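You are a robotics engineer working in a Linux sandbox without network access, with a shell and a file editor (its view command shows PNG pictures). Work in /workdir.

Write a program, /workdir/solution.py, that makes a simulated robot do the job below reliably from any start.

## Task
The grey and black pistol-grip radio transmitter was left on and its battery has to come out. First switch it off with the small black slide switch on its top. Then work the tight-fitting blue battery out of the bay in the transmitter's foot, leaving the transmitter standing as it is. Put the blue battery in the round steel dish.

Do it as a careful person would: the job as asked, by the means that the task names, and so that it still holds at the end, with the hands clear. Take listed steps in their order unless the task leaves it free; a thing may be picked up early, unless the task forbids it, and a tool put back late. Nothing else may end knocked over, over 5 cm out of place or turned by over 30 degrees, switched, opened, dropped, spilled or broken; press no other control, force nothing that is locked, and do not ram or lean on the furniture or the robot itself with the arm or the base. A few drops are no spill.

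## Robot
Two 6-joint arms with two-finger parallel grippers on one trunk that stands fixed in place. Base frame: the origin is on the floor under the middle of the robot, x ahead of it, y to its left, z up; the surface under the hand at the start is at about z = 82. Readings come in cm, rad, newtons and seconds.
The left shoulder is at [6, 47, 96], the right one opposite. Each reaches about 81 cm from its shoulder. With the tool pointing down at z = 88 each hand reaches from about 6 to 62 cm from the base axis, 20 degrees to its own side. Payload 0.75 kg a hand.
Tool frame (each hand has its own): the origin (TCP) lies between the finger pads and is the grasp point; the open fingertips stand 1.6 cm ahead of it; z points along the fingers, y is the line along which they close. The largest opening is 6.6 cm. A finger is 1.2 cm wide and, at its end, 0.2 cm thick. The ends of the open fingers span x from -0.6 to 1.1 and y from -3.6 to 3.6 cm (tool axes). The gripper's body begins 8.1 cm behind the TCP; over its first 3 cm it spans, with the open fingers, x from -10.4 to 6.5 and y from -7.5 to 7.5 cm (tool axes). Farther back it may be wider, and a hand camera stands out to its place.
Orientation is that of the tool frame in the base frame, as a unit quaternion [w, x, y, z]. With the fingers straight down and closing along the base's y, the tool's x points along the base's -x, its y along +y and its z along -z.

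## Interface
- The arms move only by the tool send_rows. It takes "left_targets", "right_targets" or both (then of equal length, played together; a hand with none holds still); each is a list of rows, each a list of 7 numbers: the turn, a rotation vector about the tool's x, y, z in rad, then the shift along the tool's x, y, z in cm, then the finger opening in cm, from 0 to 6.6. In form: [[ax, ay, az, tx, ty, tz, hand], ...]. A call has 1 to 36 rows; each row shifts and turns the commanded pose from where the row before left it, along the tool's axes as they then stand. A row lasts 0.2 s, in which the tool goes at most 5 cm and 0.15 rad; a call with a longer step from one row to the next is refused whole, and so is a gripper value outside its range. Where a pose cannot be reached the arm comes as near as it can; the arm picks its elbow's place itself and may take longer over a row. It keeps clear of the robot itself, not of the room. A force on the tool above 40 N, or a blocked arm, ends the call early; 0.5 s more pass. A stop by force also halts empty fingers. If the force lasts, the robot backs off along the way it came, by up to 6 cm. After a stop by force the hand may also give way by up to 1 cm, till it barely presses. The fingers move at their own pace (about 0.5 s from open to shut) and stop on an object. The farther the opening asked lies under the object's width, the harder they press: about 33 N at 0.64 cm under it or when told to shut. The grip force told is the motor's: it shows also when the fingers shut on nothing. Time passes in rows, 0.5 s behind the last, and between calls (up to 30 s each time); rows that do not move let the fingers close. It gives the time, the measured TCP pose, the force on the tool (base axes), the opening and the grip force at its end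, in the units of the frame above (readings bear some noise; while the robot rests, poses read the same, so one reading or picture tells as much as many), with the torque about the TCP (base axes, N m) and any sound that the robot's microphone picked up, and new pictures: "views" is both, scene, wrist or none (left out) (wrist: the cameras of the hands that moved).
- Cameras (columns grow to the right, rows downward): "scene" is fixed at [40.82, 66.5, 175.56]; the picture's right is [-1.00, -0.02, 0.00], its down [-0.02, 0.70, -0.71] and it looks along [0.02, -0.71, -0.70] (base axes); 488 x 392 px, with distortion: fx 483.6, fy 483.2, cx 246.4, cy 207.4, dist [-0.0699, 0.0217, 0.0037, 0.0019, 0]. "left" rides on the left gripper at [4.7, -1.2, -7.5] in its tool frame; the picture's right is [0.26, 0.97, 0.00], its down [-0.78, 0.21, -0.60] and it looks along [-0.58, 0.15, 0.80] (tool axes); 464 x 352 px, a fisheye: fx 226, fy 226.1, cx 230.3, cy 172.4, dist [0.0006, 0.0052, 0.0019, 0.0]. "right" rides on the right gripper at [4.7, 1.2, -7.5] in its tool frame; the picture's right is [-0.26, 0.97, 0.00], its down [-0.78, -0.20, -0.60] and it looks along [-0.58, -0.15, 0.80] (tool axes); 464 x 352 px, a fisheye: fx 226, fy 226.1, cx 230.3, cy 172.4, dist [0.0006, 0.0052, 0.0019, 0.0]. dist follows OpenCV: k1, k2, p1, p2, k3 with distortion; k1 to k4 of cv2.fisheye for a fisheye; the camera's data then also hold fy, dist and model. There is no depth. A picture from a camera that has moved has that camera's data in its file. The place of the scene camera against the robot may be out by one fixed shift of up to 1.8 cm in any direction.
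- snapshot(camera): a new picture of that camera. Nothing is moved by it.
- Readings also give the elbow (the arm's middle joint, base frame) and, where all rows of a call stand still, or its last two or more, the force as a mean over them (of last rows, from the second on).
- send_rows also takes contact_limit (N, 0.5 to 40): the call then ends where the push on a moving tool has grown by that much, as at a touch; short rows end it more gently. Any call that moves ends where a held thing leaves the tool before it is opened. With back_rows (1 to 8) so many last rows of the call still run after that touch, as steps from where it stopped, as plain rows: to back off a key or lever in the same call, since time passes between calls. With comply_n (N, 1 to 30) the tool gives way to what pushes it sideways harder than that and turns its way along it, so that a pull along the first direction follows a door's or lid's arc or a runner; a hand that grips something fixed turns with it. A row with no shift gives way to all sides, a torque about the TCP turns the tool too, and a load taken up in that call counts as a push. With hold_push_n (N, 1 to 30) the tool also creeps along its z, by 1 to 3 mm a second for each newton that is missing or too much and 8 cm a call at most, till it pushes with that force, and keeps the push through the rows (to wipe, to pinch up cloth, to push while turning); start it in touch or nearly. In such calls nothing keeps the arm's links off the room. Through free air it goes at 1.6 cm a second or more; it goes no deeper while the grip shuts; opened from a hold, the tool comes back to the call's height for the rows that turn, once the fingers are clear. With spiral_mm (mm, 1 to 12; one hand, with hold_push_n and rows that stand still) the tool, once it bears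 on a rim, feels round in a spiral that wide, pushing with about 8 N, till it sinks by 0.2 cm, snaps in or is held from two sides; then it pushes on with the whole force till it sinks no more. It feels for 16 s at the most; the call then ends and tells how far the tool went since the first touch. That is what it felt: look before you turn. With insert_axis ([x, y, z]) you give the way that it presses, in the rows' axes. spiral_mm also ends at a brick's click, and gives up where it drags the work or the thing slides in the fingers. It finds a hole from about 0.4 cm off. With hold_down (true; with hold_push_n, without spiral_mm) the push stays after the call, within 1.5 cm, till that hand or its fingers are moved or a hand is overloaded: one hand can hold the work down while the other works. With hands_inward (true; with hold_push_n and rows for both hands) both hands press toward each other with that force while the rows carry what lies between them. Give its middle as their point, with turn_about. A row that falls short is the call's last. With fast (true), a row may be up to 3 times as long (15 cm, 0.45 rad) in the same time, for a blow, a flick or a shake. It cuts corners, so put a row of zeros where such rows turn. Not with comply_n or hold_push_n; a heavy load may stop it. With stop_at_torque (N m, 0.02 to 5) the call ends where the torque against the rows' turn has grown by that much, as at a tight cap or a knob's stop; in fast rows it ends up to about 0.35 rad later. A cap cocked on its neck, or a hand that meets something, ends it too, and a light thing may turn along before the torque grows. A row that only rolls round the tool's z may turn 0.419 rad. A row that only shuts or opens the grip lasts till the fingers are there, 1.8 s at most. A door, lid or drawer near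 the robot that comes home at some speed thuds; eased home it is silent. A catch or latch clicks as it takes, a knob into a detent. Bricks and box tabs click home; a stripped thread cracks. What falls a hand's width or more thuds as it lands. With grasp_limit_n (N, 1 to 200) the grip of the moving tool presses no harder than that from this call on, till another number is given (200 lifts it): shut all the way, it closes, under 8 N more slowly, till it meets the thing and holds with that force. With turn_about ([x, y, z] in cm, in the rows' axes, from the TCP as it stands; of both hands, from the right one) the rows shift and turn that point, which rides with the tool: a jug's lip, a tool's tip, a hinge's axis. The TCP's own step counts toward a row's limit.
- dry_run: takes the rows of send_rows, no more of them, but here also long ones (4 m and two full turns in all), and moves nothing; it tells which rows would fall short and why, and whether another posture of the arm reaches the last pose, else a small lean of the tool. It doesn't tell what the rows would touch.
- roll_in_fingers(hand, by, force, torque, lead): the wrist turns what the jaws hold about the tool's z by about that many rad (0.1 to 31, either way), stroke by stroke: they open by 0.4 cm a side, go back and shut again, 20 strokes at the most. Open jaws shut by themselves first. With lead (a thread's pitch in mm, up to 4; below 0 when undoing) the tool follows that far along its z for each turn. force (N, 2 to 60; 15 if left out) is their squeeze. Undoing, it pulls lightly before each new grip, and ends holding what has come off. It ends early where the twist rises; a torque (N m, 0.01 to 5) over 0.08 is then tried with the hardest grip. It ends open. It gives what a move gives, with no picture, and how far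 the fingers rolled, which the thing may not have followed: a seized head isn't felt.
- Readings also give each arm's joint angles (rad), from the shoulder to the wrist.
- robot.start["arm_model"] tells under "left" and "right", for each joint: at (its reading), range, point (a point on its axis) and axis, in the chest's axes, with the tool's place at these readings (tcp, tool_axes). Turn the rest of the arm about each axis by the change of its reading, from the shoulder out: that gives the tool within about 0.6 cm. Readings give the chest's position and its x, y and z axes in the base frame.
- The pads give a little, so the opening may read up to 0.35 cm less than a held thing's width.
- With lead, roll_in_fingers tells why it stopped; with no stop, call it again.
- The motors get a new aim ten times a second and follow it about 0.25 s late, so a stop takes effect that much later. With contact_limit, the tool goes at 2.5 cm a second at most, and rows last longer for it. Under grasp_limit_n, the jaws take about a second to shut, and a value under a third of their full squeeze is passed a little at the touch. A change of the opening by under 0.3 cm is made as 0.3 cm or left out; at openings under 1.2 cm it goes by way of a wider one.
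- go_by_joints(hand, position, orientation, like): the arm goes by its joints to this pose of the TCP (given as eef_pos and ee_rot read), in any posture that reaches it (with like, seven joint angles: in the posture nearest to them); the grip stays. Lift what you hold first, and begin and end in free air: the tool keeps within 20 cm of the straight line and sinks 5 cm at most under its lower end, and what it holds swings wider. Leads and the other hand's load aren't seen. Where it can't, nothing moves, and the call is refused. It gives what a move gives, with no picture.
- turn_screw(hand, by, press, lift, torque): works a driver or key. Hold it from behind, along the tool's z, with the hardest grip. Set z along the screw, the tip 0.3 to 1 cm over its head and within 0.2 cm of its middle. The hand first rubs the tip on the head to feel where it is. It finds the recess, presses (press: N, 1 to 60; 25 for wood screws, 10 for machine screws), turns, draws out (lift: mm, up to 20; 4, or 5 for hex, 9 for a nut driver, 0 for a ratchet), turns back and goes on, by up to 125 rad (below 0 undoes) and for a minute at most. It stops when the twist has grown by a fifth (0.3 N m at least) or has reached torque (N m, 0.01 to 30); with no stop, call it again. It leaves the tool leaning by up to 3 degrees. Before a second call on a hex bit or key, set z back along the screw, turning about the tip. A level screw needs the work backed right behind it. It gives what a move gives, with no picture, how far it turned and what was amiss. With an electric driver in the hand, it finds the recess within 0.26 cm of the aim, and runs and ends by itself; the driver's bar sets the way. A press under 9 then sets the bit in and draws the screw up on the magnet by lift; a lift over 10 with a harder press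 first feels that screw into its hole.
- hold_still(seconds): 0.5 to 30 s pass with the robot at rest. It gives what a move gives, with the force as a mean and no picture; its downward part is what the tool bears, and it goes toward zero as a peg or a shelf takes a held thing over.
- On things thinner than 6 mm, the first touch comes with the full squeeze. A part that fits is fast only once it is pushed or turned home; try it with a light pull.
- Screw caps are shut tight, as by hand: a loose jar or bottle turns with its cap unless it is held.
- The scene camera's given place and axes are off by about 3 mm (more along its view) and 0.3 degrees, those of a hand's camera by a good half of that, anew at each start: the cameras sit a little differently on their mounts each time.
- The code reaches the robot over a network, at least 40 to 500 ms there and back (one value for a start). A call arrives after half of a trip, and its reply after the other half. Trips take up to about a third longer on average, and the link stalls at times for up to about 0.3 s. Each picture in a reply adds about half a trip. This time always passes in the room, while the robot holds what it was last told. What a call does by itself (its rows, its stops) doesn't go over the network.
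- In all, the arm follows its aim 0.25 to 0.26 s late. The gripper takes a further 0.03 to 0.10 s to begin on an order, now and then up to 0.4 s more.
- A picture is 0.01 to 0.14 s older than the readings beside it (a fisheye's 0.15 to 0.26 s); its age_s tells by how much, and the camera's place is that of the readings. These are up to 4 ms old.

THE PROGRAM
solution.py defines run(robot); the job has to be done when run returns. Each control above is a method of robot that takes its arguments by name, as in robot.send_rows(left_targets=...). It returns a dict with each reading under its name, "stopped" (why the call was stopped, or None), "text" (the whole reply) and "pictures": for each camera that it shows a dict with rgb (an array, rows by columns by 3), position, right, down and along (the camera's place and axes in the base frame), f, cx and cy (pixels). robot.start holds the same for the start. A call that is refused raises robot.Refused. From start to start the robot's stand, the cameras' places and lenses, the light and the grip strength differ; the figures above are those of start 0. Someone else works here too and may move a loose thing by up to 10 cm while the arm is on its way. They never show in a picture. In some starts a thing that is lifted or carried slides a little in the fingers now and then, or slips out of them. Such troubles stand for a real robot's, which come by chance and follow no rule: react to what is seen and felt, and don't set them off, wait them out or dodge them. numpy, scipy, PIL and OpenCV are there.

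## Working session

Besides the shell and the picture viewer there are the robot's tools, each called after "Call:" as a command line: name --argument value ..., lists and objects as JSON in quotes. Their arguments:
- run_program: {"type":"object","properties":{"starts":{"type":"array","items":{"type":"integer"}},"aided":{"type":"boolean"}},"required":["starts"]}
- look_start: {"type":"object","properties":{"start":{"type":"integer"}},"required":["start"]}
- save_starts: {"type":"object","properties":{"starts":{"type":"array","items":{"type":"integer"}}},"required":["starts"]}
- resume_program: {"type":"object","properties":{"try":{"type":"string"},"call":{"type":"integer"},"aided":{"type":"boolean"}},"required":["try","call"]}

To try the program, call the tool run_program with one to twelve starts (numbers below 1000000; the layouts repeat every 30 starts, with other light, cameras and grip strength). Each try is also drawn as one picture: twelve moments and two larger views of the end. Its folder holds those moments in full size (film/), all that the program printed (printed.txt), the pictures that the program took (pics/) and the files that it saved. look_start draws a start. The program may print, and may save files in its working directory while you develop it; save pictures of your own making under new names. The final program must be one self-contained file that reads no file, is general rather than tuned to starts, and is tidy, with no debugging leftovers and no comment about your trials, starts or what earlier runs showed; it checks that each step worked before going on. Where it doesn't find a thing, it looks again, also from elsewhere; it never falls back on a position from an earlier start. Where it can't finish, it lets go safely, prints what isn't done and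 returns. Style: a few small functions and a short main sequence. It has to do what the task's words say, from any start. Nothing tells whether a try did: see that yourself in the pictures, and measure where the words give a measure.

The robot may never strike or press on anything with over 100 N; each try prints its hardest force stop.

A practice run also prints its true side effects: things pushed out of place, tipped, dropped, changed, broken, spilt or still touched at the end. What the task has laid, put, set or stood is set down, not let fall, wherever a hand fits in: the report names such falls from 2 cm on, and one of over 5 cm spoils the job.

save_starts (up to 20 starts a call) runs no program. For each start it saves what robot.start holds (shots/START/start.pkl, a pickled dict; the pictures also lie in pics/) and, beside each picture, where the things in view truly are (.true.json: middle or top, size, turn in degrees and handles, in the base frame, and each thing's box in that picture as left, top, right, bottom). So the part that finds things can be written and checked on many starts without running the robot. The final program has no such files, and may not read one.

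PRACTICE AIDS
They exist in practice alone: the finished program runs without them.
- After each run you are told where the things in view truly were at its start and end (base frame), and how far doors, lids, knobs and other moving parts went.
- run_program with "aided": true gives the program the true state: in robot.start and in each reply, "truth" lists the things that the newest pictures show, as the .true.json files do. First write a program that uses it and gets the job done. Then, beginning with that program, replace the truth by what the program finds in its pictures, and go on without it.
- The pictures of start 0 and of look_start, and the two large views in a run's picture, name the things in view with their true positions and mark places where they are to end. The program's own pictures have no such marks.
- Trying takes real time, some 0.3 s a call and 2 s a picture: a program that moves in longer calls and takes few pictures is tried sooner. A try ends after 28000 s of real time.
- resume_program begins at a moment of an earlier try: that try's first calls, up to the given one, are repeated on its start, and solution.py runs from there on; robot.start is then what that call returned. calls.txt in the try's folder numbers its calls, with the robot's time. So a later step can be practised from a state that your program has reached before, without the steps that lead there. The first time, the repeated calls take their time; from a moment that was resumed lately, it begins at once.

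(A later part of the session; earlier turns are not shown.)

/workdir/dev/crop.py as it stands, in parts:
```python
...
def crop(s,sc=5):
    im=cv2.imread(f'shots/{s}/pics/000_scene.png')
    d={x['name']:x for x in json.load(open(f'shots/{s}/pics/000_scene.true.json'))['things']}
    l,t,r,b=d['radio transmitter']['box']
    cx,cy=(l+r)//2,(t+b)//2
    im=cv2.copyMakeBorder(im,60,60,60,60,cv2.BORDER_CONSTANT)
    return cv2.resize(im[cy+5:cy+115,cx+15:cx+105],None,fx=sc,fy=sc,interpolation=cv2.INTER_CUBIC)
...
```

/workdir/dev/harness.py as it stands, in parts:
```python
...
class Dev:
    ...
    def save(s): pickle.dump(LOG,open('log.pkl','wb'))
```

View /workdir/dev/m0.png

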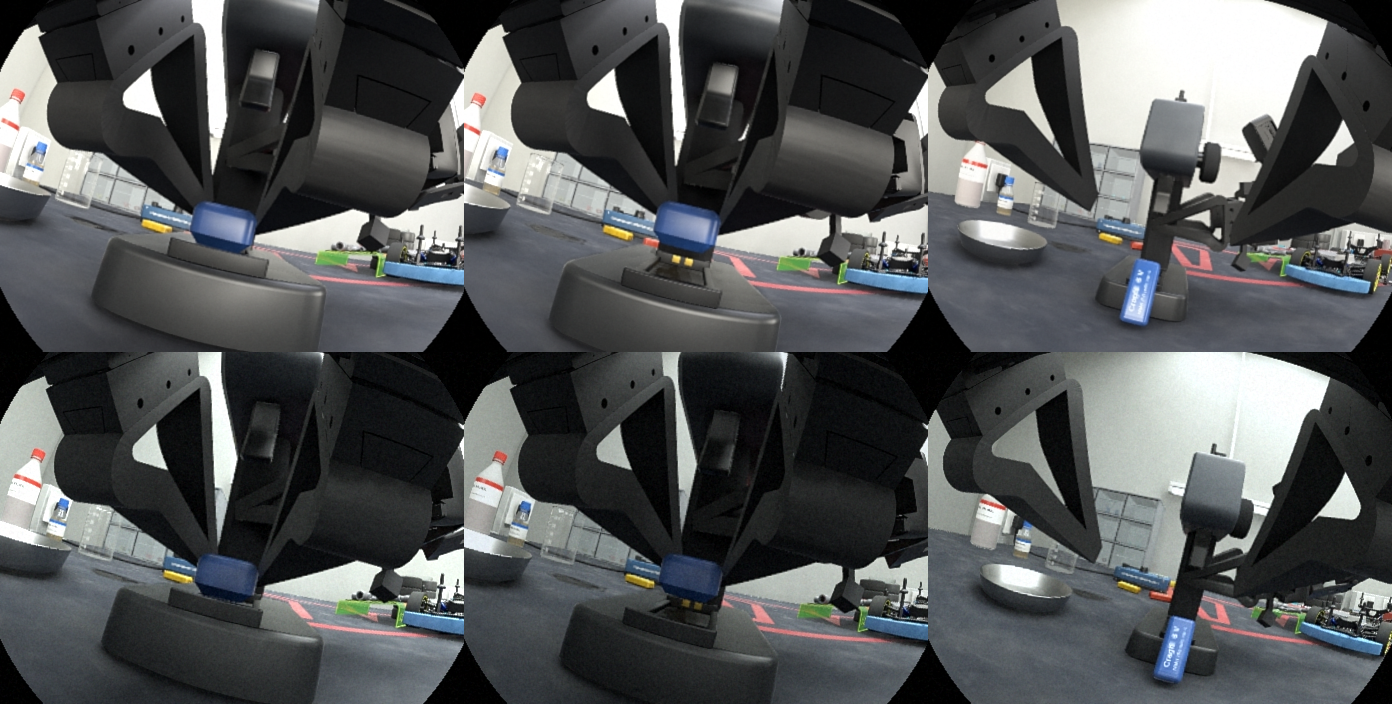

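Call:
run_program --starts '[148,149,150,151,152,153,154,155,156,157,158,159]' --aided false

```text
start 148: the program ran to its end; ended at 227 s after 135 calls; force stops 0; side effects: none; picture: runs/027_start148/film.png
truly, at the start (base frame, cm): transmitter switch middle [47.7, -5.0, 101.8], slid to 1.2 (shut 0.0, open 1.2); radio transmitter middle [49.9, -5.0, 95.1], turned 0.0 degrees; transmitter battery middle [47.1, -5.0, 85.3], turned 0.0 degrees; steel parts dish middle [47.0, 13.0, 83.2], turned -90.0 degrees; lid middle [62.0, 42.0, 98.3], turned -90.0 degrees; front foam wheel middle [56.6, -42.7, 85.0], turned -57.0 degrees; front left steering knuckle middle [57.4, -42.2, 85.0], turned to -0.0 degrees (shut -18.0, open 18.0); fuel bottle middle [62.0, 42.0, 90.4], turned -90.0 degrees; front left suspension arm middle [60.2, -41.1, 84.1], turned to -0.0 degrees (shut 0.0, open 4.0); exhaust coupler middle [60.5, -48.5, 83.3], turned -90.0 degrees
truly, at the end (base frame, cm): transmitter switch middle [46.8, -5.0, 101.8], slid to -0.0 (shut 0.0, open 1.2); radio transmitter middle [50.2, -4.9, 95.1], turned 1.0 degrees; transmitter battery middle [47.2, 13.1, 83.1], turned -6.0 degrees; steel parts dish middle [47.0, 13.0, 83.2], turned -90.0 degrees; lid middle [62.0, 42.0, 98.3], turned -90.0 degrees; front foam wheel middle [56.6, -42.7, 85.0], turned -57.0 degrees; front left steering knuckle middle [57.4, -42.2, 85.0], turned to -0.0 degrees (shut -18.0, open 18.0); fuel bottle middle [62.0, 42.0, 90.4], turned -90.0 degrees; front left suspension arm middle [60.2, -41.1, 84.1], turned to -0.0 degrees (shut 0.0, open 4.0); exhaust coupler middle [60.5, -48.5, 83.3], turned -90.0 degrees; front belt pulley middle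 [62.1, -46.3, 84.2], turned to 1.4 degrees (shut 0.0, open 360.0); exhaust coupler middle [61.7, -50.0, 83.3], turned -90.0 degrees
truly, parts that move: transmitter switch slides from 0 (shut) to 12 (open) mm: 12 at the start, -0 to 12 on the way, -0 at the end; front left steering knuckle turns from -18 (shut) to 18 (open) degrees: -0 at the start, -0 to -0 on the way, -0 at the end; front left suspension arm turns from 0 (shut) to 4 (open) degrees: -0 at the start, -0 to -0 on the way, -0 at the end; transmitter steering wheel turns from -35 (shut) to 35 (open) degrees: -0 at the start, -0 to -0 on the way, 0 at the end; transmitter brake trigger turns from 0 (shut) to 22 (open) degrees: -0 at the start, -0 to -0 on the way, -0 at the end; front belt pulley turns from 0 (shut) to 360 (open) degrees: 1.4 at the start, 1.4 to 1.4 on the way, 1.4 at the end; front right suspension arm turns from 0 (shut) to 4 (open) degrees: -0 at the start, -0 to -0 on the way, -0 at the end; front right steering knuckle turns from -18 (shut) to 18 (open) degrees: -0 at the start, -0 to -0 on the way, -0 at the end

start 149: the program ran to its end; ended at 201 s after 161 calls; force stops 0; side effects: none; picture: runs/027_start149/film.png
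truly, at the start (base frame, cm): transmitter switch middle [47.7, -5.0, 101.8], slid to 1.2 (shut 0.0, open 1.2); radio transmitter middle [49.9, -5.0, 95.1], turned 0.0 degrees; transmitter battery middle [47.1, -5.0, 85.3], turned 0.0 degrees; steel parts dish middle [47.0, 13.0, 83.2], turned -90.0 degrees; lid middle [62.0, 42.0, 98.3], turned -90.0 degrees; front foam wheel middle [56.6, -42.7, 85.0], turned -57.0 degrees; front left steering knuckle middle [57.4, -42.2, 85.0], turned to -0.0 degrees (shut -18.0, open 18.0); fuel bottle middle [62.0, 42.0, 90.4], turned -90.0 degrees; front left suspension arm middle [60.2, -41.1, 84.1], turned to -0.0 degrees (shut 0.0, open 4.0); exhaust coupler middle [60.5, -48.5, 83.3], turned -90.0 degrees
truly, at the end (base frame, cm): transmitter switch middle [46.7, -5.0, 101.8], slid to 0.0 (shut 0.0, open 1.2); radio transmitter middle [50.1, -5.0, 95.1], turned 0.0 degrees; transmitter battery middle [47.5, 13.3, 83.1], turned -4.0 degrees; steel parts dish middle [47.0, 13.0, 83.2], turned -90.0 degrees; lid middle [62.0, 42.0, 98.3], turned -90.0 degrees; front foam wheel middle [56.6, -42.7, 85.0], turned -57.0 degrees; front left steering knuckle middle [57.4, -42.2, 85.0], turned to -0.0 degrees (shut -18.0, open 18.0); fuel bottle middle [62.0, 42.0, 90.4], turned -90.0 degrees; front left suspension arm middle [60.2, -41.1, 84.1], turned to -0.0 degrees (shut 0.0, open 4.0); exhaust coupler middle [60.5, -48.5, 83.3], turned -90.0 degrees; front belt pulley middle [62.1, -46.3, 84.2], turned to 1.4 degrees (shut 0.0, open 360.0); exhaust coupler middle [61.7, -50.0, 83.3], turned -90.0 degrees
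truly, parts that move: transmitter switch slides from 0 (shut) to 12 (open) mm: 12 at the start, -0 to 12 on the way, 0 at the end; front left steering knuckle turns from -18 (shut) to 18 (open) degrees: -0 at the start, -0 to -0 on the way, -0 at the end; front left suspension arm turns from 0 (shut) to 4 (open) degrees: -0 at the start, -0 to -0 on the way, -0 at the end; transmitter steering wheel turns from -35 (shut) to 35 (open) degrees: -0 at the start, -0 to -0 on the way, 0 at the end; transmitter brake trigger turns from 0 (shut) to 22 (open) degrees: -0 at the start, -0 to -0 on the way, -0 at the end; front belt pulley turns from 0 (shut) to 360 (open) degrees: 1.4 at the start, 1.4 to 1.4 on the way, 1.4 at the end; front right suspension arm turns from 0 (shut) to 4 (open) degrees: -0 at the start, -0 to -0 on the way, -0 at the end; front right steering knuckle turns from -18 (shut) to 18 (open) degrees: -0 at the start, -0 to -0 on the way, -0 at the end
move_battery: the battery has slipped out

start 150: the program ran to its end; ended at 176 s after 126 calls; force stops 0; side effects: none; picture: runs/027_start150/film.png
truly, at the start (base frame, cm): transmitter switch middle [52.7, -5.0, 101.8], slid to 1.2 (shut 0.0, open 1.2); radio transmitter middle [54.9, -5.0, 95.1], turned 0.0 degrees; transmitter battery middle [52.1, -5.0, 85.3], turned 0.0 degrees; steel parts dish middle [52.0, 13.0, 83.2], turned -90.0 degrees; lid middle [67.0, 42.0, 98.3], turned -90.0 degrees; front foam wheel middle [61.6, -42.7, 85.0], turned -57.0 degrees; front left steering knuckle middle [62.4, -42.2, 85.0], turned to -0.0 degrees (shut -18.0, open 18.0)
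truly, at the end (base frame, cm): transmitter switch middle [51.6, -5.0, 101.8], slid to 0.0 (shut 0.0, open 1.2); radio transmitter middle [55.0, -5.0, 95.1], turned 1.0 degrees; transmitter battery middle [52.1, 13.1, 83.1], turned -3.0 degrees; steel parts dish middle [52.0, 13.0, 83.2], turned -90.0 degrees; lid middle [67.0, 42.0, 98.3], turned -90.0 degrees; front foam wheel middle [61.6, -42.7, 85.0], turned -57.0 degrees; front left steering knuckle middle [62.4, -42.2, 85.0], turned to -0.0 degrees (shut -18.0, open 18.0)
truly, parts that move: transmitter switch slides from 0 (shut) to 12 (open) mm: 12 at the start, -0 to 12 on the way, 0 at the end; front left steering knuckle turns from -18 (shut) to 18 (open) degrees: -0 at the start, -0 to -0 on the way, -0 at the end; transmitter steering wheel turns from -35 (shut) to 35 (open) degrees: -0 at the start, -0 to -0 on the way, -0 at the end; transmitter brake trigger turns from 0 (shut) to 22 (open) degrees: -0 at the start, -0 to -0 on the way, -0 at the end; front left suspension arm turns from 0 (shut) to 4 (open) degrees: -0 at the start, -0 to -0 on the way, -0 at the end; front belt pulley turns from 0 (shut) to 360 (open) degrees: 1.4 at the start, 1.4 to 1.4 on the way, 1.4 at the end; front right suspension arm turns from 0 (shut) to 4 (open) degrees: -0 at the start, -0 to -0 on the way, -0 at the end; front right steering knuckle turns from -18 (shut) to 18 (open) degrees: -0 at the start, -0 to -0 on the way, -0 at the end

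start 151: the program ran to its end; ended at 195 s after 117 calls; force stops 0; side effects: none; picture: runs/027_start151/film.png
truly, at the start (base frame, cm): radio transmitter middle [49.9, 0.0, 95.1], turned 0.0 degrees; transmitter battery middle [47.1, 0.0, 85.3], turned 0.0 degrees; steel parts dish middle [47.0, 18.0, 83.2], turned -90.0 degrees; lid middle [62.0, 47.0, 98.3], turned -90.0 degrees; front foam wheel middle [56.6, -37.7, 85.0], turned -57.0 degrees; fuel bottle middle [62.0, 47.0, 90.4], turned -90.0 degrees; exhaust coupler middle [60.5, -43.5, 83.3], turned -90.0 degrees
truly, at the end (base frame, cm): radio transmitter middle [50.1, 0.0, 95.1], turned 1.0 degrees; transmitter battery middle [47.3, 18.0, 83.1], turned -4.0 degrees; steel parts dish middle [47.0, 18.0, 83.2], turned -90.0 degrees; lid middle [62.0, 47.0, 98.3], turned -90.0 degrees; front foam wheel middle [56.6, -37.7, 85.0], turned -57.0 degrees; fuel bottle middle [62.0, 47.0, 90.4], turned -90.0 degrees; exhaust coupler middle [60.5, -43.5, 83.3], turned -90.0 degrees; front left suspension arm middle [60.2, -36.1, 84.1], turned to -0.0 degrees (shut 0.0, open 4.0); front belt pulley middle [62.1, -41.3, 84.2], turned to 1.4 degrees (shut 0.0, open 360.0); exhaust coupler middle [61.7, -45.0, 83.3], turned -90.0 degrees
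truly, parts that move: front left suspension arm turns from 0 (shut) to 4 (open) degrees: -0 at the start, -0 to -0 on the way, -0 at the end; transmitter brake trigger turns from 0 (shut) to 22 (open) degrees: -0 at the start, -0 to -0 on the way, -0 at the end; front belt pulley turns from 0 (shut) to 360 (open) degrees: 1.4 at the start, 1.4 to 1.4 on the way, 1.4 at the end; front right suspension arm turns from 0 (shut) to 4 (open) degrees: -0 at the start, -0 to -0 on the way, -0 at the end; front right steering knuckle turns from -18 (shut) to 18 (open) degrees: -0 at the start, -0 to -0 on the way, -0 at the end; tank lid turns from 0 (shut) to 85 (open) degrees: -0 at the start, -0 to -0 on the way, -0 at the end; transmitter steering wheel turns from -35 (shut) to 35 (open) degrees: -0 at the start, -0 to -0 on the way, -0 at the end; charger start key slides from 0 (shut) to 2 (open) mm: -0 at the start, -0 to -0 on the way, -0 at the end

start 152: the program ran to its end; ended at 204 s after 132 calls; force stops 0; side effects: none; picture: runs/027_start152/film.png
truly, at the start (base frame, cm): transmitter switch middle [47.7, -5.0, 101.8], slid to 1.2 (shut 0.0, open 1.2); radio transmitter middle [49.9, -5.0, 95.1], turned 0.0 degrees; transmitter battery middle [47.1, -5.0, 85.3], turned 0.0 degrees; steel parts dish middle [47.0, 13.0, 83.2], turned -90.0 degrees; lid middle [62.0, 42.0, 98.3], turned -90.0 degrees; front foam wheel middle [56.6, -42.7, 85.0], turned -57.0 degrees; front left steering knuckle middle [57.4, -42.2, 85.0], turned to -0.0 degrees (shut -18.0, open 18.0); fuel bottle middle [62.0, 42.0, 90.4], turned -90.0 degrees; front left suspension arm middle [60.2, -41.1, 84.1], turned to -0.0 degrees (shut 0.0, open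 4.0); exhaust coupler middle [60.5, -48.5, 83.3], turned -90.0 degrees; front belt pulley middle [62.1, -46.3, 84.2], turned to 1.4 degrees (shut 0.0, open 360.0)
truly, at the end (base frame, cm): transmitter switch middle [46.7, -5.1, 101.8], slid to -0.0 (shut 0.0, open 1.2); radio transmitter middle [50.2, -5.0, 95.1], turned 1.0 degrees; transmitter battery middle [47.5, 12.6, 83.1], turned -9.0 degrees; steel parts dish middle [47.0, 13.0, 83.2], turned -90.0 degrees; lid middle [62.0, 42.0, 98.3], turned -90.0 degrees; front foam wheel middle [56.6, -42.7, 85.0], turned -57.0 degrees; front left steering knuckle middle [57.4, -42.2, 85.0], turned to -0.0 degrees (shut -18.0, open 18.0); fuel bottle middle [62.0, 42.0, 90.4], turned -90.0 degrees; front left suspension arm middle [60.2, -41.1, 84.1], turned to -0.0 degrees (shut 0.0, open 4.0); exhaust coupler middle [60.5, -48.5, 83.3], turned -90.0 degrees; front left tie rod middle [62.0, -43.2, 84.9], turned to 0.0 degrees (shut -20.0, open 20.0); front belt pulley middle [62.1, -46.3, 84.2], turned to 1.4 degrees (shut 0.0, open 360.0); exhaust coupler middle [61.7, -50.0, 83.3], turned -90.0 degrees
truly, parts that move: transmitter switch slides from 0 (shut) to 12 (open) mm: 12 at the start, -0 to 12 on the way, -0 at the end; front left steering knuckle turns from -18 (shut) to 18 (open) degrees: -0 at the start, -0 to -0 on the way, -0 at the end; front left suspension arm turns from 0 (shut) to 4 (open) degrees: -0 at the start, -0 to -0 on the way, -0 at the end; front belt pulley turns from 0 (shut) to 360 (open) degrees: 1.4 at the start, 1.4 to 1.4 on the way, 1.4 at the end; transmitter steering wheel turns from -35 (shut) to 35 (open) degrees: -0 at the start, -0 to -0 on the way, -0 at the end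; transmitter brake trigger turns from 0 (shut) to 22 (open) degrees: -0 at the start, -0 to -0 on the way, -0 at the end; front right suspension arm turns from 0 (shut) to 4 (open) degrees: -0 at the start, -0 to -0 on the way, -0 at the end; charger start key slides from 0 (shut) to 2 (open) mm: -0 at the start, -0 to -0 on the way, -0 at the end

start 153: the program ran to its end; ended at 201 s after 137 calls; force stops 0; side effects: none; picture: runs/027_start153/film.png
truly, at the start (base frame, cm): transmitter switch middle [52.7, -5.0, 101.8], slid to 1.2 (shut 0.0, open 1.2); radio transmitter middle [54.9, -5.0, 95.1], turned 0.0 degrees; transmitter battery middle [52.1, -5.0, 85.3], turned 0.0 degrees; steel parts dish middle [52.0, 13.0, 83.2], turned -90.0 degrees; lid middle [67.0, 42.0, 98.3], turned -90.0 degrees; front foam wheel middle [61.6, -42.7, 85.0], turned -57.0 degrees
truly, at the end (base frame, cm): transmitter switch middle [51.5, -5.0, 101.8], slid to 0.0 (shut 0.0, open 1.2); radio transmitter middle [54.9, -5.0, 95.1], turned 1.0 degrees; transmitter battery middle [52.3, 13.3, 83.1], turned 1.0 degrees; steel parts dish middle [52.0, 13.0, 83.2], turned -90.0 degrees; lid middle [67.0, 42.0, 98.3], turned -90.0 degrees; front foam wheel middle [61.6, -42.7, 85.0], turned -57.0 degrees; front left steering knuckle middle [62.4, -42.2, 85.0], turned to -0.0 degrees (shut -18.0, open 18.0)
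truly, parts that move: transmitter switch slides from 0 (shut) to 12 (open) mm: 12 at the start, -0 to 12 on the way, 0 at the end; transmitter steering wheel turns from -35 (shut) to 35 (open) degrees: -0 at the start, -0 to -0 on the way, 0 at the end; front left steering knuckle turns from -18 (shut) to 18 (open) degrees: -0 at the start, -0 to -0 on the way, -0 at the end; front left suspension arm turns from 0 (shut) to 4 (open) degrees: -0 at the start, -0 to -0 on the way, -0 at the end; transmitter brake trigger turns from 0 (shut) to 22 (open) degrees: -0 at the start, -0 to -0 on the way, -0 at the end; front belt pulley turns from 0 (shut) to 360 (open) degrees: 1.4 at the start, 1.4 to 1.4 on the way, 1.4 at the end; front right suspension arm turns from 0 (shut) to 4 (open) degrees: -0 at the start, -0 to -0 on the way, -0 at the end; charger start key slides from 0 (shut) to 2 (open) mm: -0 at the start, -0 to -0 on the way, -0 at the end

start 154: the program ran to its end; ended at 208 s after 157 calls; force stops 0; side effects: none; picture: runs/027_start154/film.png
truly, at the start (base frame, cm): transmitter switch middle [47.7, 0.0, 101.8], slid to 1.2 (shut 0.0, open 1.2); radio transmitter middle [49.9, 0.0, 95.1], turned 0.0 degrees; transmitter battery middle [47.1, 0.0, 85.3], turned 0.0 degrees; steel parts dish middle [47.0, 18.0, 83.2], turned -90.0 degrees; lid middle [62.0, 47.0, 98.3], turned -90.0 degrees; front foam wheel middle [56.6, -37.7, 85.0], turned -57.0 degrees; fuel bottle middle [62.0, 47.0, 90.4], turned -90.0 degrees; front left steering knuckle middle [57.4, -37.2, 85.0], turned to -0.0 degrees (shut -18.0, open 18.0); exhaust coupler middle [60.5, -43.5, 83.3], turned -90.0 degrees
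truly, at the end (base frame, cm): transmitter switch middle [46.7, -0.2, 101.8], slid to 0.0 (shut 0.0, open 1.2); radio transmitter middle [50.1, -0.2, 95.1], turned 1.0 degrees; transmitter battery middle [45.9, 18.3, 83.1], turned 4.0 degrees; steel parts dish middle [47.0, 18.0, 83.2], turned -90.0 degrees; lid middle [62.0, 47.0, 98.3], turned -90.0 degrees; front foam wheel middle [56.6, -37.7, 85.0], turned -57.0 degrees; fuel bottle middle [62.0, 47.0, 90.4], turned -90.0 degrees; front left steering knuckle middle [57.4, -37.2, 85.0], turned to -0.0 degrees (shut -18.0, open 18.0); exhaust coupler middle [60.5, -43.5, 83.3], turned -90.0 degrees; front left suspension arm middle [60.2, -36.1, 84.1], turned to -0.0 degrees (shut 0.0, open 4.0); front belt pulley middle [62.1, -41.3, 84.2], turned to 1.4 degrees (shut 0.0, open 360.0); exhaust coupler middle [61.7, -45.0, 83.3], turned -90.0 degrees
truly, parts that move: transmitter switch slides from 0 (shut) to 12 (open) mm: 12 at the start, -0 to 12 on the way, 0 at the end; front left steering knuckle turns from -18 (shut) to 18 (open) degrees: -0 at the start, -0 to -0 on the way, -0 at the end; transmitter steering wheel turns from -35 (shut) to 35 (open) degrees: -0 at the start, -0 to -0 on the way, 0 at the end; front left suspension arm turns from 0 (shut) to 4 (open) degrees: -0 at the start, -0 to -0 on the way, -0 at the end; transmitter brake trigger turns from 0 (shut) to 22 (open) degrees: -0 at the start, -0 to -0 on the way, -0 at the end; front belt pulley turns from 0 (shut) to 360 (open) degrees: 1.4 at the start, 1.4 to 1.4 on the way, 1.4 at the end; front right suspension arm turns from 0 (shut) to 4 (open) degrees: -0 at the start, -0 to -0 on the way, -0 at the end; tank lid turns from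 0 (shut) to 85 (open) degrees: -0 at the start, -0 to -0 on the way, -0 at the end
move_battery: a move was stopped (stopped in row 4 (left hand): the held thing left the tool; the commanded pose is now the measured one)

start 155: the program ran to its end; ended at 209 s after 123 calls; force stops 0; side effects: none; picture: runs/027_start155/film.png
truly, at the start (base frame, cm): transmitter switch middle [47.7, -5.0, 101.8], slid to 1.2 (shut 0.0, open 1.2); radio transmitter middle [49.9, -5.0, 95.1], turned 0.0 degrees; transmitter battery middle [47.1, -5.0, 85.3], turned 0.0 degrees; steel parts dish middle [47.0, 13.0, 83.2], turned -90.0 degrees; lid middle [62.0, 42.0, 98.3], turned -90.0 degrees; front foam wheel middle [56.6, -42.7, 85.0], turned -57.0 degrees; front left steering knuckle middle [57.4, -42.2, 85.0], turned to -0.0 degrees (shut -18.0, open 18.0); fuel bottle middle [62.0, 42.0, 90.4], turned -90.0 degrees; front left suspension arm middle [60.2, -41.1, 84.1], turned to -0.0 degrees (shut 0.0, open 4.0); exhaust coupler middle [60.5, -48.5, 83.3], turned -90.0 degrees
truly, at the end (base frame, cm): transmitter switch middle [46.6, -4.9, 101.8], slid to 0.0 (shut 0.0, open 1.2); radio transmitter middle [50.0, -4.9, 95.1], turned 0.0 degrees; transmitter battery middle [47.2, 12.9, 83.1], turned -8.0 degrees; steel parts dish middle [47.0, 13.0, 83.2], turned -90.0 degrees; lid middle [62.0, 42.0, 98.3], turned -90.0 degrees; front foam wheel middle [56.6, -42.7, 85.0], turned -57.0 degrees; front left steering knuckle middle [57.4, -42.2, 85.0], turned to -0.0 degrees (shut -18.0, open 18.0); fuel bottle middle [62.0, 42.0, 90.4], turned -90.0 degrees; front left suspension arm middle [60.2, -41.1, 84.1], turned to -0.0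 degrees (shut 0.0, open 4.0); exhaust coupler middle [60.5, -48.5, 83.3], turned -90.0 degrees; front left tie rod middle [62.0, -43.2, 84.9], turned to 0.0 degrees (shut -20.0, open 20.0); front belt pulley middle [62.1, -46.3, 84.2], turned to 1.4 degrees (shut 0.0, open 360.0); exhaust coupler middle [61.7, -50.0, 83.3], turned -90.0 degrees
truly, parts that move: transmitter switch slides from 0 (shut) to 12 (open) mm: 12 at the start, -0 to 12 on the way, 0 at the end; front left steering knuckle turns from -18 (shut) to 18 (open) degrees: -0 at the start, -0 to -0 on the way, -0 at the end; front left suspension arm turns from 0 (shut) to 4 (open) degrees: -0 at the start, -0 to -0 on the way, -0 at the end; transmitter steering wheel turns from -35 (shut) to 35 (open) degrees: -0 at the start, -0 to -0 on the way, -0 at the end; transmitter brake trigger turns from 0 (shut) to 22 (open) degrees: -0 at the start, -0 to -0 on the way, -0 at the end; front belt pulley turns from 0 (shut) to 360 (open) degrees: 1.4 at the start, 1.4 to 1.4 on the way, 1.4 at the end; front right suspension arm turns from 0 (shut) to 4 (open) degrees: -0 at the start, -0 to -0 on the way, -0 at the end; front right steering knuckle turns from -18 (shut) to 18 (open) degrees: -0 at the start, -0 to -0 on the way, -0 at the end

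start 156: the program ran to its end; ended at 165 s after 128 calls; force stops 0; side effects: none; picture: runs/027_start156/film.png
truly, at the start (base frame, cm): transmitter switch middle [52.7, -5.0, 101.8], slid to 1.2 (shut 0.0, open 1.2); radio transmitter middle [54.9, -5.0, 95.1], turned 0.0 degrees; transmitter battery middle [52.1, -5.0, 85.3], turned 0.0 degrees; steel parts dish middle [52.0, 13.0, 83.2], turned -90.0 degrees; lid middle [67.0, 42.0, 98.3], turned -90.0 degrees; front foam wheel middle [61.6, -42.7, 85.0], turned -57.0 degrees; front left steering knuckle middle [62.4, -42.2, 85.0], turned to -0.0 degrees (shut -18.0, open 18.0)
truly, at the end (base frame, cm): transmitter switch middle [51.4, -5.1, 101.8], slid to 0.0 (shut 0.0, open 1.2); radio transmitter middle [54.9, -5.1, 95.1], turned 1.0 degrees; transmitter battery middle [52.0, 12.9, 83.1], turned -4.0 degrees; steel parts dish middle [52.0, 13.0, 83.2], turned -90.0 degrees; lid middle [67.0, 42.0, 98.3], turned -90.0 degrees; front foam wheel middle [61.6, -42.7, 85.0], turned -57.0 degrees; front left steering knuckle middle [62.4, -42.2, 85.0], turned to -0.0 degrees (shut -18.0, open 18.0)
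truly, parts that move: transmitter switch slides from 0 (shut) to 12 (open) mm: 12 at the start, -0 to 12 on the way, 0 at the end; front left steering knuckle turns from -18 (shut) to 18 (open) degrees: -0 at the start, -0 to -0 on the way, -0 at the end; transmitter steering wheel turns from -35 (shut) to 35 (open) degrees: -0 at the start, -0 to -0 on the way, -0 at the end; transmitter brake trigger turns from 0 (shut) to 22 (open) degrees: -0 at the start, -0 to -0 on the way, -0 at the end; front left suspension arm turns from 0 (shut) to 4 (open) degrees: -0 at the start, -0 to -0 on the way, -0 at the end; front belt pulley turns from 0 (shut) to 360 (open) degrees: 1.4 at the start, 1.4 to 1.4 on the way, 1.4 at the end; front right suspension arm turns from 0 (shut) to 4 (open) degrees: -0 at the start, -0 to -0 on the way, -0 at the end; tank lid turns from 0 (shut) to 85 (open) degrees: -0 at the start, -0 to -0 on the way, -0 at the end

start 157: the program ran to its end; ended at 173 s after 114 calls; force stops 0; side effects: none; picture: runs/027_start157/film.png
truly, at the start (base frame, cm): transmitter switch middle [47.7, 0.0, 101.8], slid to 1.2 (shut 0.0, open 1.2); radio transmitter middle [49.9, 0.0, 95.1], turned 0.0 degrees; transmitter battery middle [47.1, 0.0, 85.3], turned 0.0 degrees; steel parts dish middle [47.0, 18.0, 83.2], turned -90.0 degrees; lid middle [62.0, 47.0, 98.3], turned -90.0 degrees; front foam wheel middle [56.6, -37.7, 85.0], turned -57.0 degrees; fuel bottle middle [62.0, 47.0, 90.4], turned -90.0 degrees; exhaust coupler middle [60.5, -43.5, 83.3], turned -90.0 degrees
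truly, at the end (base frame, cm): transmitter switch middle [46.7, 0.0, 101.8], slid to 0.0 (shut 0.0, open 1.2); radio transmitter middle [50.2, 0.0, 95.1], turned 1.0 degrees; transmitter battery middle [47.3, 18.0, 83.1], turned -1.0 degrees; steel parts dish middle [47.0, 18.0, 83.2], turned -90.0 degrees; lid middle [62.0, 47.0, 98.3], turned -90.0 degrees; front foam wheel middle [56.6, -37.7, 85.0], turned -57.0 degrees; fuel bottle middle [62.0, 47.0, 90.4], turned -90.0 degrees; exhaust coupler middle [60.5, -43.5, 83.3], turned -90.0 degrees; front left suspension arm middle [60.2, -36.1, 84.1], turned to -0.0 degrees (shut 0.0, open 4.0); front belt pulley middle [62.1, -41.3, 84.2], turned to 1.4 degrees (shut 0.0, open 360.0); exhaust coupler middle [61.7, -45.0, 83.3], turned -90.0 degrees
truly, parts that move: transmitter switch slides from 0 (shut) to 12 (open) mm: 12 at the start, -0 to 12 on the way, 0 at the end; transmitter steering wheel turns from -35 (shut) to 35 (open) degrees: -0 at the start, -0 to -0 on the way, -0 at the end; transmitter brake trigger turns from 0 (shut) to 22 (open) degrees: -0 at the start, -0 to -0 on the way, -0 at the end; front left suspension arm turns from 0 (shut) to 4 (open) degrees: -0 at the start, -0 to -0 on the way, -0 at the end; front right suspension arm turns from 0 (shut) to 4 (open) degrees: -0 at the start, -0 to -0 on the way, -0 at the end; front right steering knuckle turns from -18 (shut) to 18 (open) degrees: -0 at the start, -0 to -0 on the way, -0 at the end; front belt pulley turns from 0 (shut) to 360 (open) degrees: 1.4 at the start, 1.4 to 1.4 on the way, 1.4 at the end; tank lid turns from 0 (shut) to 85 (open) degrees: -0 at the start, -0 to -0 on the way, -0 at the end

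start 158: the program ran to its end; ended at 148 s after 118 calls; force stops 0; side effects: none; picture: runs/027_start158/film.png
truly, at the start (base frame, cm): transmitter switch middle [47.7, -5.0, 101.8], slid to 1.2 (shut 0.0, open 1.2); radio transmitter middle [49.9, -5.0, 95.1], turned 0.0 degrees; transmitter battery middle [47.1, -5.0, 85.3], turned 0.0 degrees; steel parts dish middle [47.0, 13.0, 83.2], turned -90.0 degrees; lid middle [62.0, 42.0, 98.3], turned -90.0 degrees; front foam wheel middle [56.6, -42.7, 85.0], turned -57.0 degrees; front left steering knuckle middle [57.4, -42.2, 85.0], turned to -0.0 degrees (shut -18.0, open 18.0); fuel bottle middle [62.0, 42.0, 90.4], turned -90.0 degrees; front left suspension arm middle [60.2, -41.1, 84.1], turned to -0.0 degrees (shut 0.0, open 4.0); exhaust coupler middle [60.5, -48.5, 83.3], turned -90.0 degrees
truly, at the end (base frame, cm): transmitter switch middle [46.6, -5.0, 101.8], slid to 0.0 (shut 0.0, open 1.2); radio transmitter middle [50.0, -4.9, 95.1], turned 1.0 degrees; transmitter battery middle [47.5, 13.1, 83.1], turned -5.0 degrees; steel parts dish middle [47.0, 13.0, 83.2], turned -90.0 degrees; lid middle [62.0, 42.0, 98.3], turned -90.0 degrees; front foam wheel middle [56.6, -42.7, 85.0], turned -57.0 degrees; front left steering knuckle middle [57.4, -42.2, 85.0], turned to -0.0 degrees (shut -18.0, open 18.0); fuel bottle middle [62.0, 42.0, 90.4], turned -90.0 degrees; front left suspension arm middle [60.2, -41.1, 84.1], turned to -0.0 degrees (shut 0.0, open 4.0); exhaust coupler middle [60.5, -48.5, 83.3], turned -90.0 degrees; front belt pulley middle [62.1, -46.3, 84.2], turned to 1.4 degrees (shut 0.0, open 360.0); exhaust coupler middle [61.7, -50.0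, 83.3], turned -90.0 degrees
truly, parts that move: transmitter switch slides from 0 (shut) to 12 (open) mm: 12 at the start, -0 to 12 on the way, 0 at the end; front left steering knuckle turns from -18 (shut) to 18 (open) degrees: -0 at the start, -0 to -0 on the way, -0 at the end; front left suspension arm turns from 0 (shut) to 4 (open) degrees: -0 at the start, -0 to -0 on the way, -0 at the end; transmitter steering wheel turns from -35 (shut) to 35 (open) degrees: -0 at the start, -0 to -0 on the way, 0 at the end; transmitter brake trigger turns from 0 (shut) to 22 (open) degrees: -0 at the start, -0 to -0 on the way, -0 at the end; front belt pulley turns from 0 (shut) to 360 (open) degrees: 1.4 at the start, 1.4 to 1.4 on the way, 1.4 at the end; front right suspension arm turns from 0 (shut) to 4 (open) degrees: -0 at the start, -0 to -0 on the way, -0 at the end; front right steering knuckle turns from -18 (shut) to 18 (open) degrees: -0 at the start, -0 to -0 on the way, -0 at the end

start 159: the program ran to its end; ended at 202 s after 139 calls; force stops 0; side effects: none; picture: runs/027_start159/film.png
truly, at the start (base frame, cm): transmitter switch middle [52.7, -5.0, 101.8], slid to 1.2 (shut 0.0, open 1.2); radio transmitter middle [54.9, -5.0, 95.1], turned 0.0 degrees; transmitter battery middle [52.1, -5.0, 85.3], turned 0.0 degrees; steel parts dish middle [52.0, 13.0, 83.2], turned -90.0 degrees; lid middle [67.0, 42.0, 98.3], turned -90.0 degrees; front foam wheel middle [61.6, -42.7, 85.0], turned -57.0 degrees
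truly, at the end (base frame, cm): transmitter switch middle [51.6, -4.9, 101.8], slid to -0.0 (shut 0.0, open 1.2); radio transmitter middle [55.1, -4.9, 95.1], turned 0.0 degrees; transmitter battery middle [52.4, 13.0, 83.1], turned 6.0 degrees; steel parts dish middle [52.0, 13.0, 83.2], turned -90.0 degrees; lid middle [67.0, 42.0, 98.3], turned -90.0 degrees; front foam wheel middle [61.6, -42.7, 85.0], turned -57.0 degrees
truly, parts that move: transmitter switch slides from 0 (shut) to 12 (open) mm: 12 at the start, -0 to 12 on the way, -0 at the end; transmitter steering wheel turns from -35 (shut) to 35 (open) degrees: -0 at the start, -0 to -0 on the way, -0 at the end; transmitter brake trigger turns from 0 (shut) to 22 (open) degrees: -0 at the start, -0 to -0 on the way, -0 at the end; front left suspension arm turns from 0 (shut) to 4 (open) degrees: -0 at the start, -0 to -0 on the way, -0 at the end; front right suspension arm turns from 0 (shut) to 4 (open) degrees: -0 at the start, -0 to -0 on the way, -0 at the end; front belt pulley turns from 0 (shut) to 360 (open) degrees: 1.4 at the start, 1.4 to 1.4 on the way, 1.4 at the end; tank lid turns from 0 (shut) to 85 (open) degrees: -0 at the start, -0 to -0 on the way, -0 at the end; charger start key slides from 0 (shut) to 2 (open) mm: -0 at the start, -0 to -0 on the way, -0 at the end
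```

```bash
cd /workdir && md5sum solution.py dev/final_B.py; for s in 151 149 154; do ls runs/027_start$s/pics | grep png | sed 's/.png//' | tr '\n' ' '; echo; done; python3 - <<'E'
from PIL import Image, ImageDraw
import glob,os
d='runs/027_start151/pics/'
P=sorted(glob.glob(d+'*.png'))
sc=[i for i,p in enumerate(P) if 'scene' in p and not os.path.basename(p).startswith('000')]
left=[p for p in P[:sc[2]] if 'left' in p and not os.path.basename(p).startswith('000')]
sel=[left[1],left[2],left[-1]]
m=Image.new('RGB',(600*3,450))
for i,p in enumerate(sel):
    im=Image.open(p).convert('RGB').crop((110,30,390,240)).resize((600,450),Image.BICUBIC).point(lambda v:int(255*(v/255)**.7))
    ImageDraw.Draw(im).text((5,5),os.path.basename(p),fill=(255,0,0)); m.paste(im,(600*i,0))
m.save('dev/m0.png')
m=Image.new('RGB',(464*4,352))
k=0
for s in (149,154):
    P=sorted(glob.glob('runs/027_start%d/pics/*.png'%s))
    sc=[i for i,p in enumerate(P) if 'scene' in p and not os.path.basename(p).startswith('000')]
    print(s,[os.path.basename(P[i]) for i in sc])
    j=[i for i in sc if i>sc[2]+4][0]
    for p in (P[j-1],P[j+1]):
        im=Image.open(p).convert('RGB').rotate(180); ImageDraw.Draw(im).text((5,5),'%d %s'%(s,os.path.basename(p)),fill=(255,0,0)); m.paste(im,(464*k,0)); k+=1
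m.save('dev/m1.png')
E
```

```text
fb3e76641efd2e7b6a237f69497fb74e  solution.py
fb3e76641efd2e7b6a237f69497fb74e  dev/final_B.py
000_left 000_right 000_scene 001_scene 004_scene 008_right 012_right 015_right 019_right 022_right 029_left 033_left 038_left 046_left 052_left 060_left 065_scene 068_left 073_left 077_left 081_left 085_left 090_left 094_left 097_left 101_left 105_left 109_left 113_left 116_left 120_left 123_left 134_left 
000_left 000_right 000_scene 001_scene 004_scene 008_right 012_right 015_right 021_right 027_right 033_left 037_left 040_left 044_left 048_left 053_left 060_left 066_scene 069_left 074_left 078_left 081_left 085_left 089_left 093_left 096_left 100_left 105_left 108_left 114_scene 117_left 122_left 125_left 131_left 138_left 142_left 145_left 149_left 152_left 157_left 160_left 163_left 167_left 170_left 180_left 
000_left 000_right 000_scene 001_scene 004_scene 008_right 011_right 015_right 020_right 024_right 031_left 035_left 039_left 043_left 046_left 053_left 059_left 065_scene 068_left 073_left 077_left 081_left 086_left 092_left 100_left 104_left 108_left 111_left 115_left 123_scene 126_left 129_scene 133_left 138_left 142_left 148_left 151_left 160_left 163_left 167_left 177_left 
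149 ['001_scene.png', '004_scene.png', '066_scene.png', '114_scene.png']
154 ['001_scene.png', '004_scene.png', '065_scene.png', '123_scene.png', '129_scene.png']
```

View /workdir/dev/m0.png

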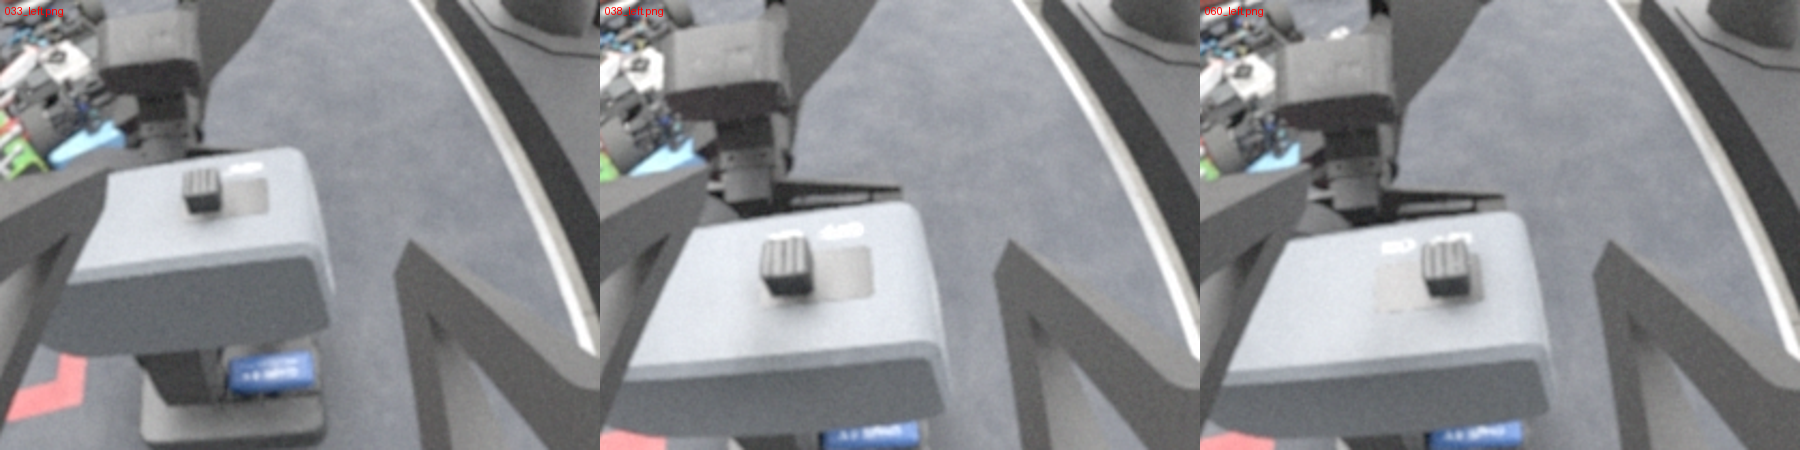

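View /workdir/dev/m1.png

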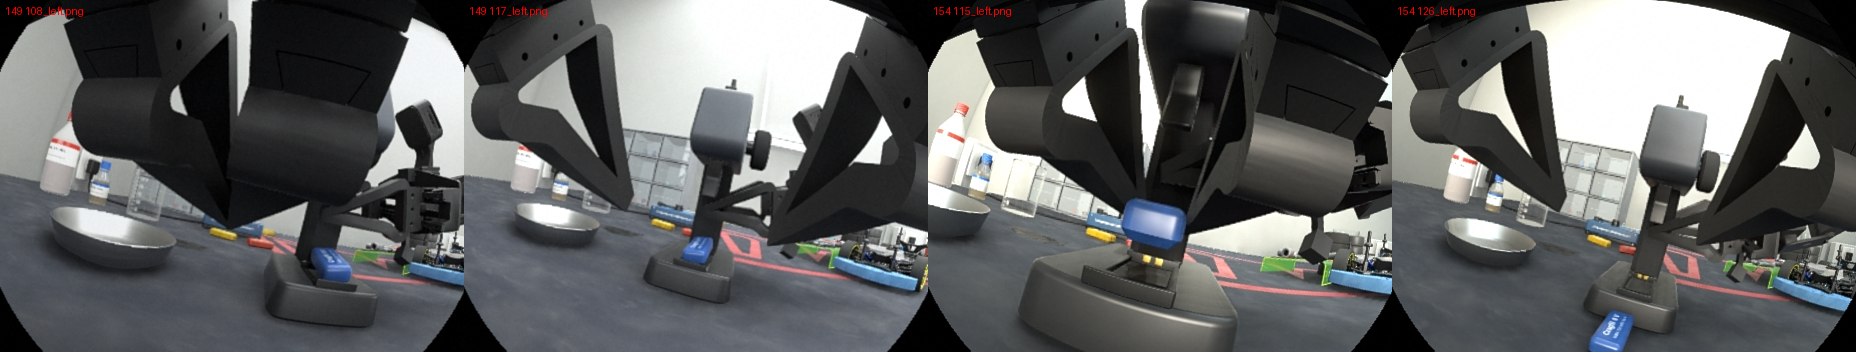

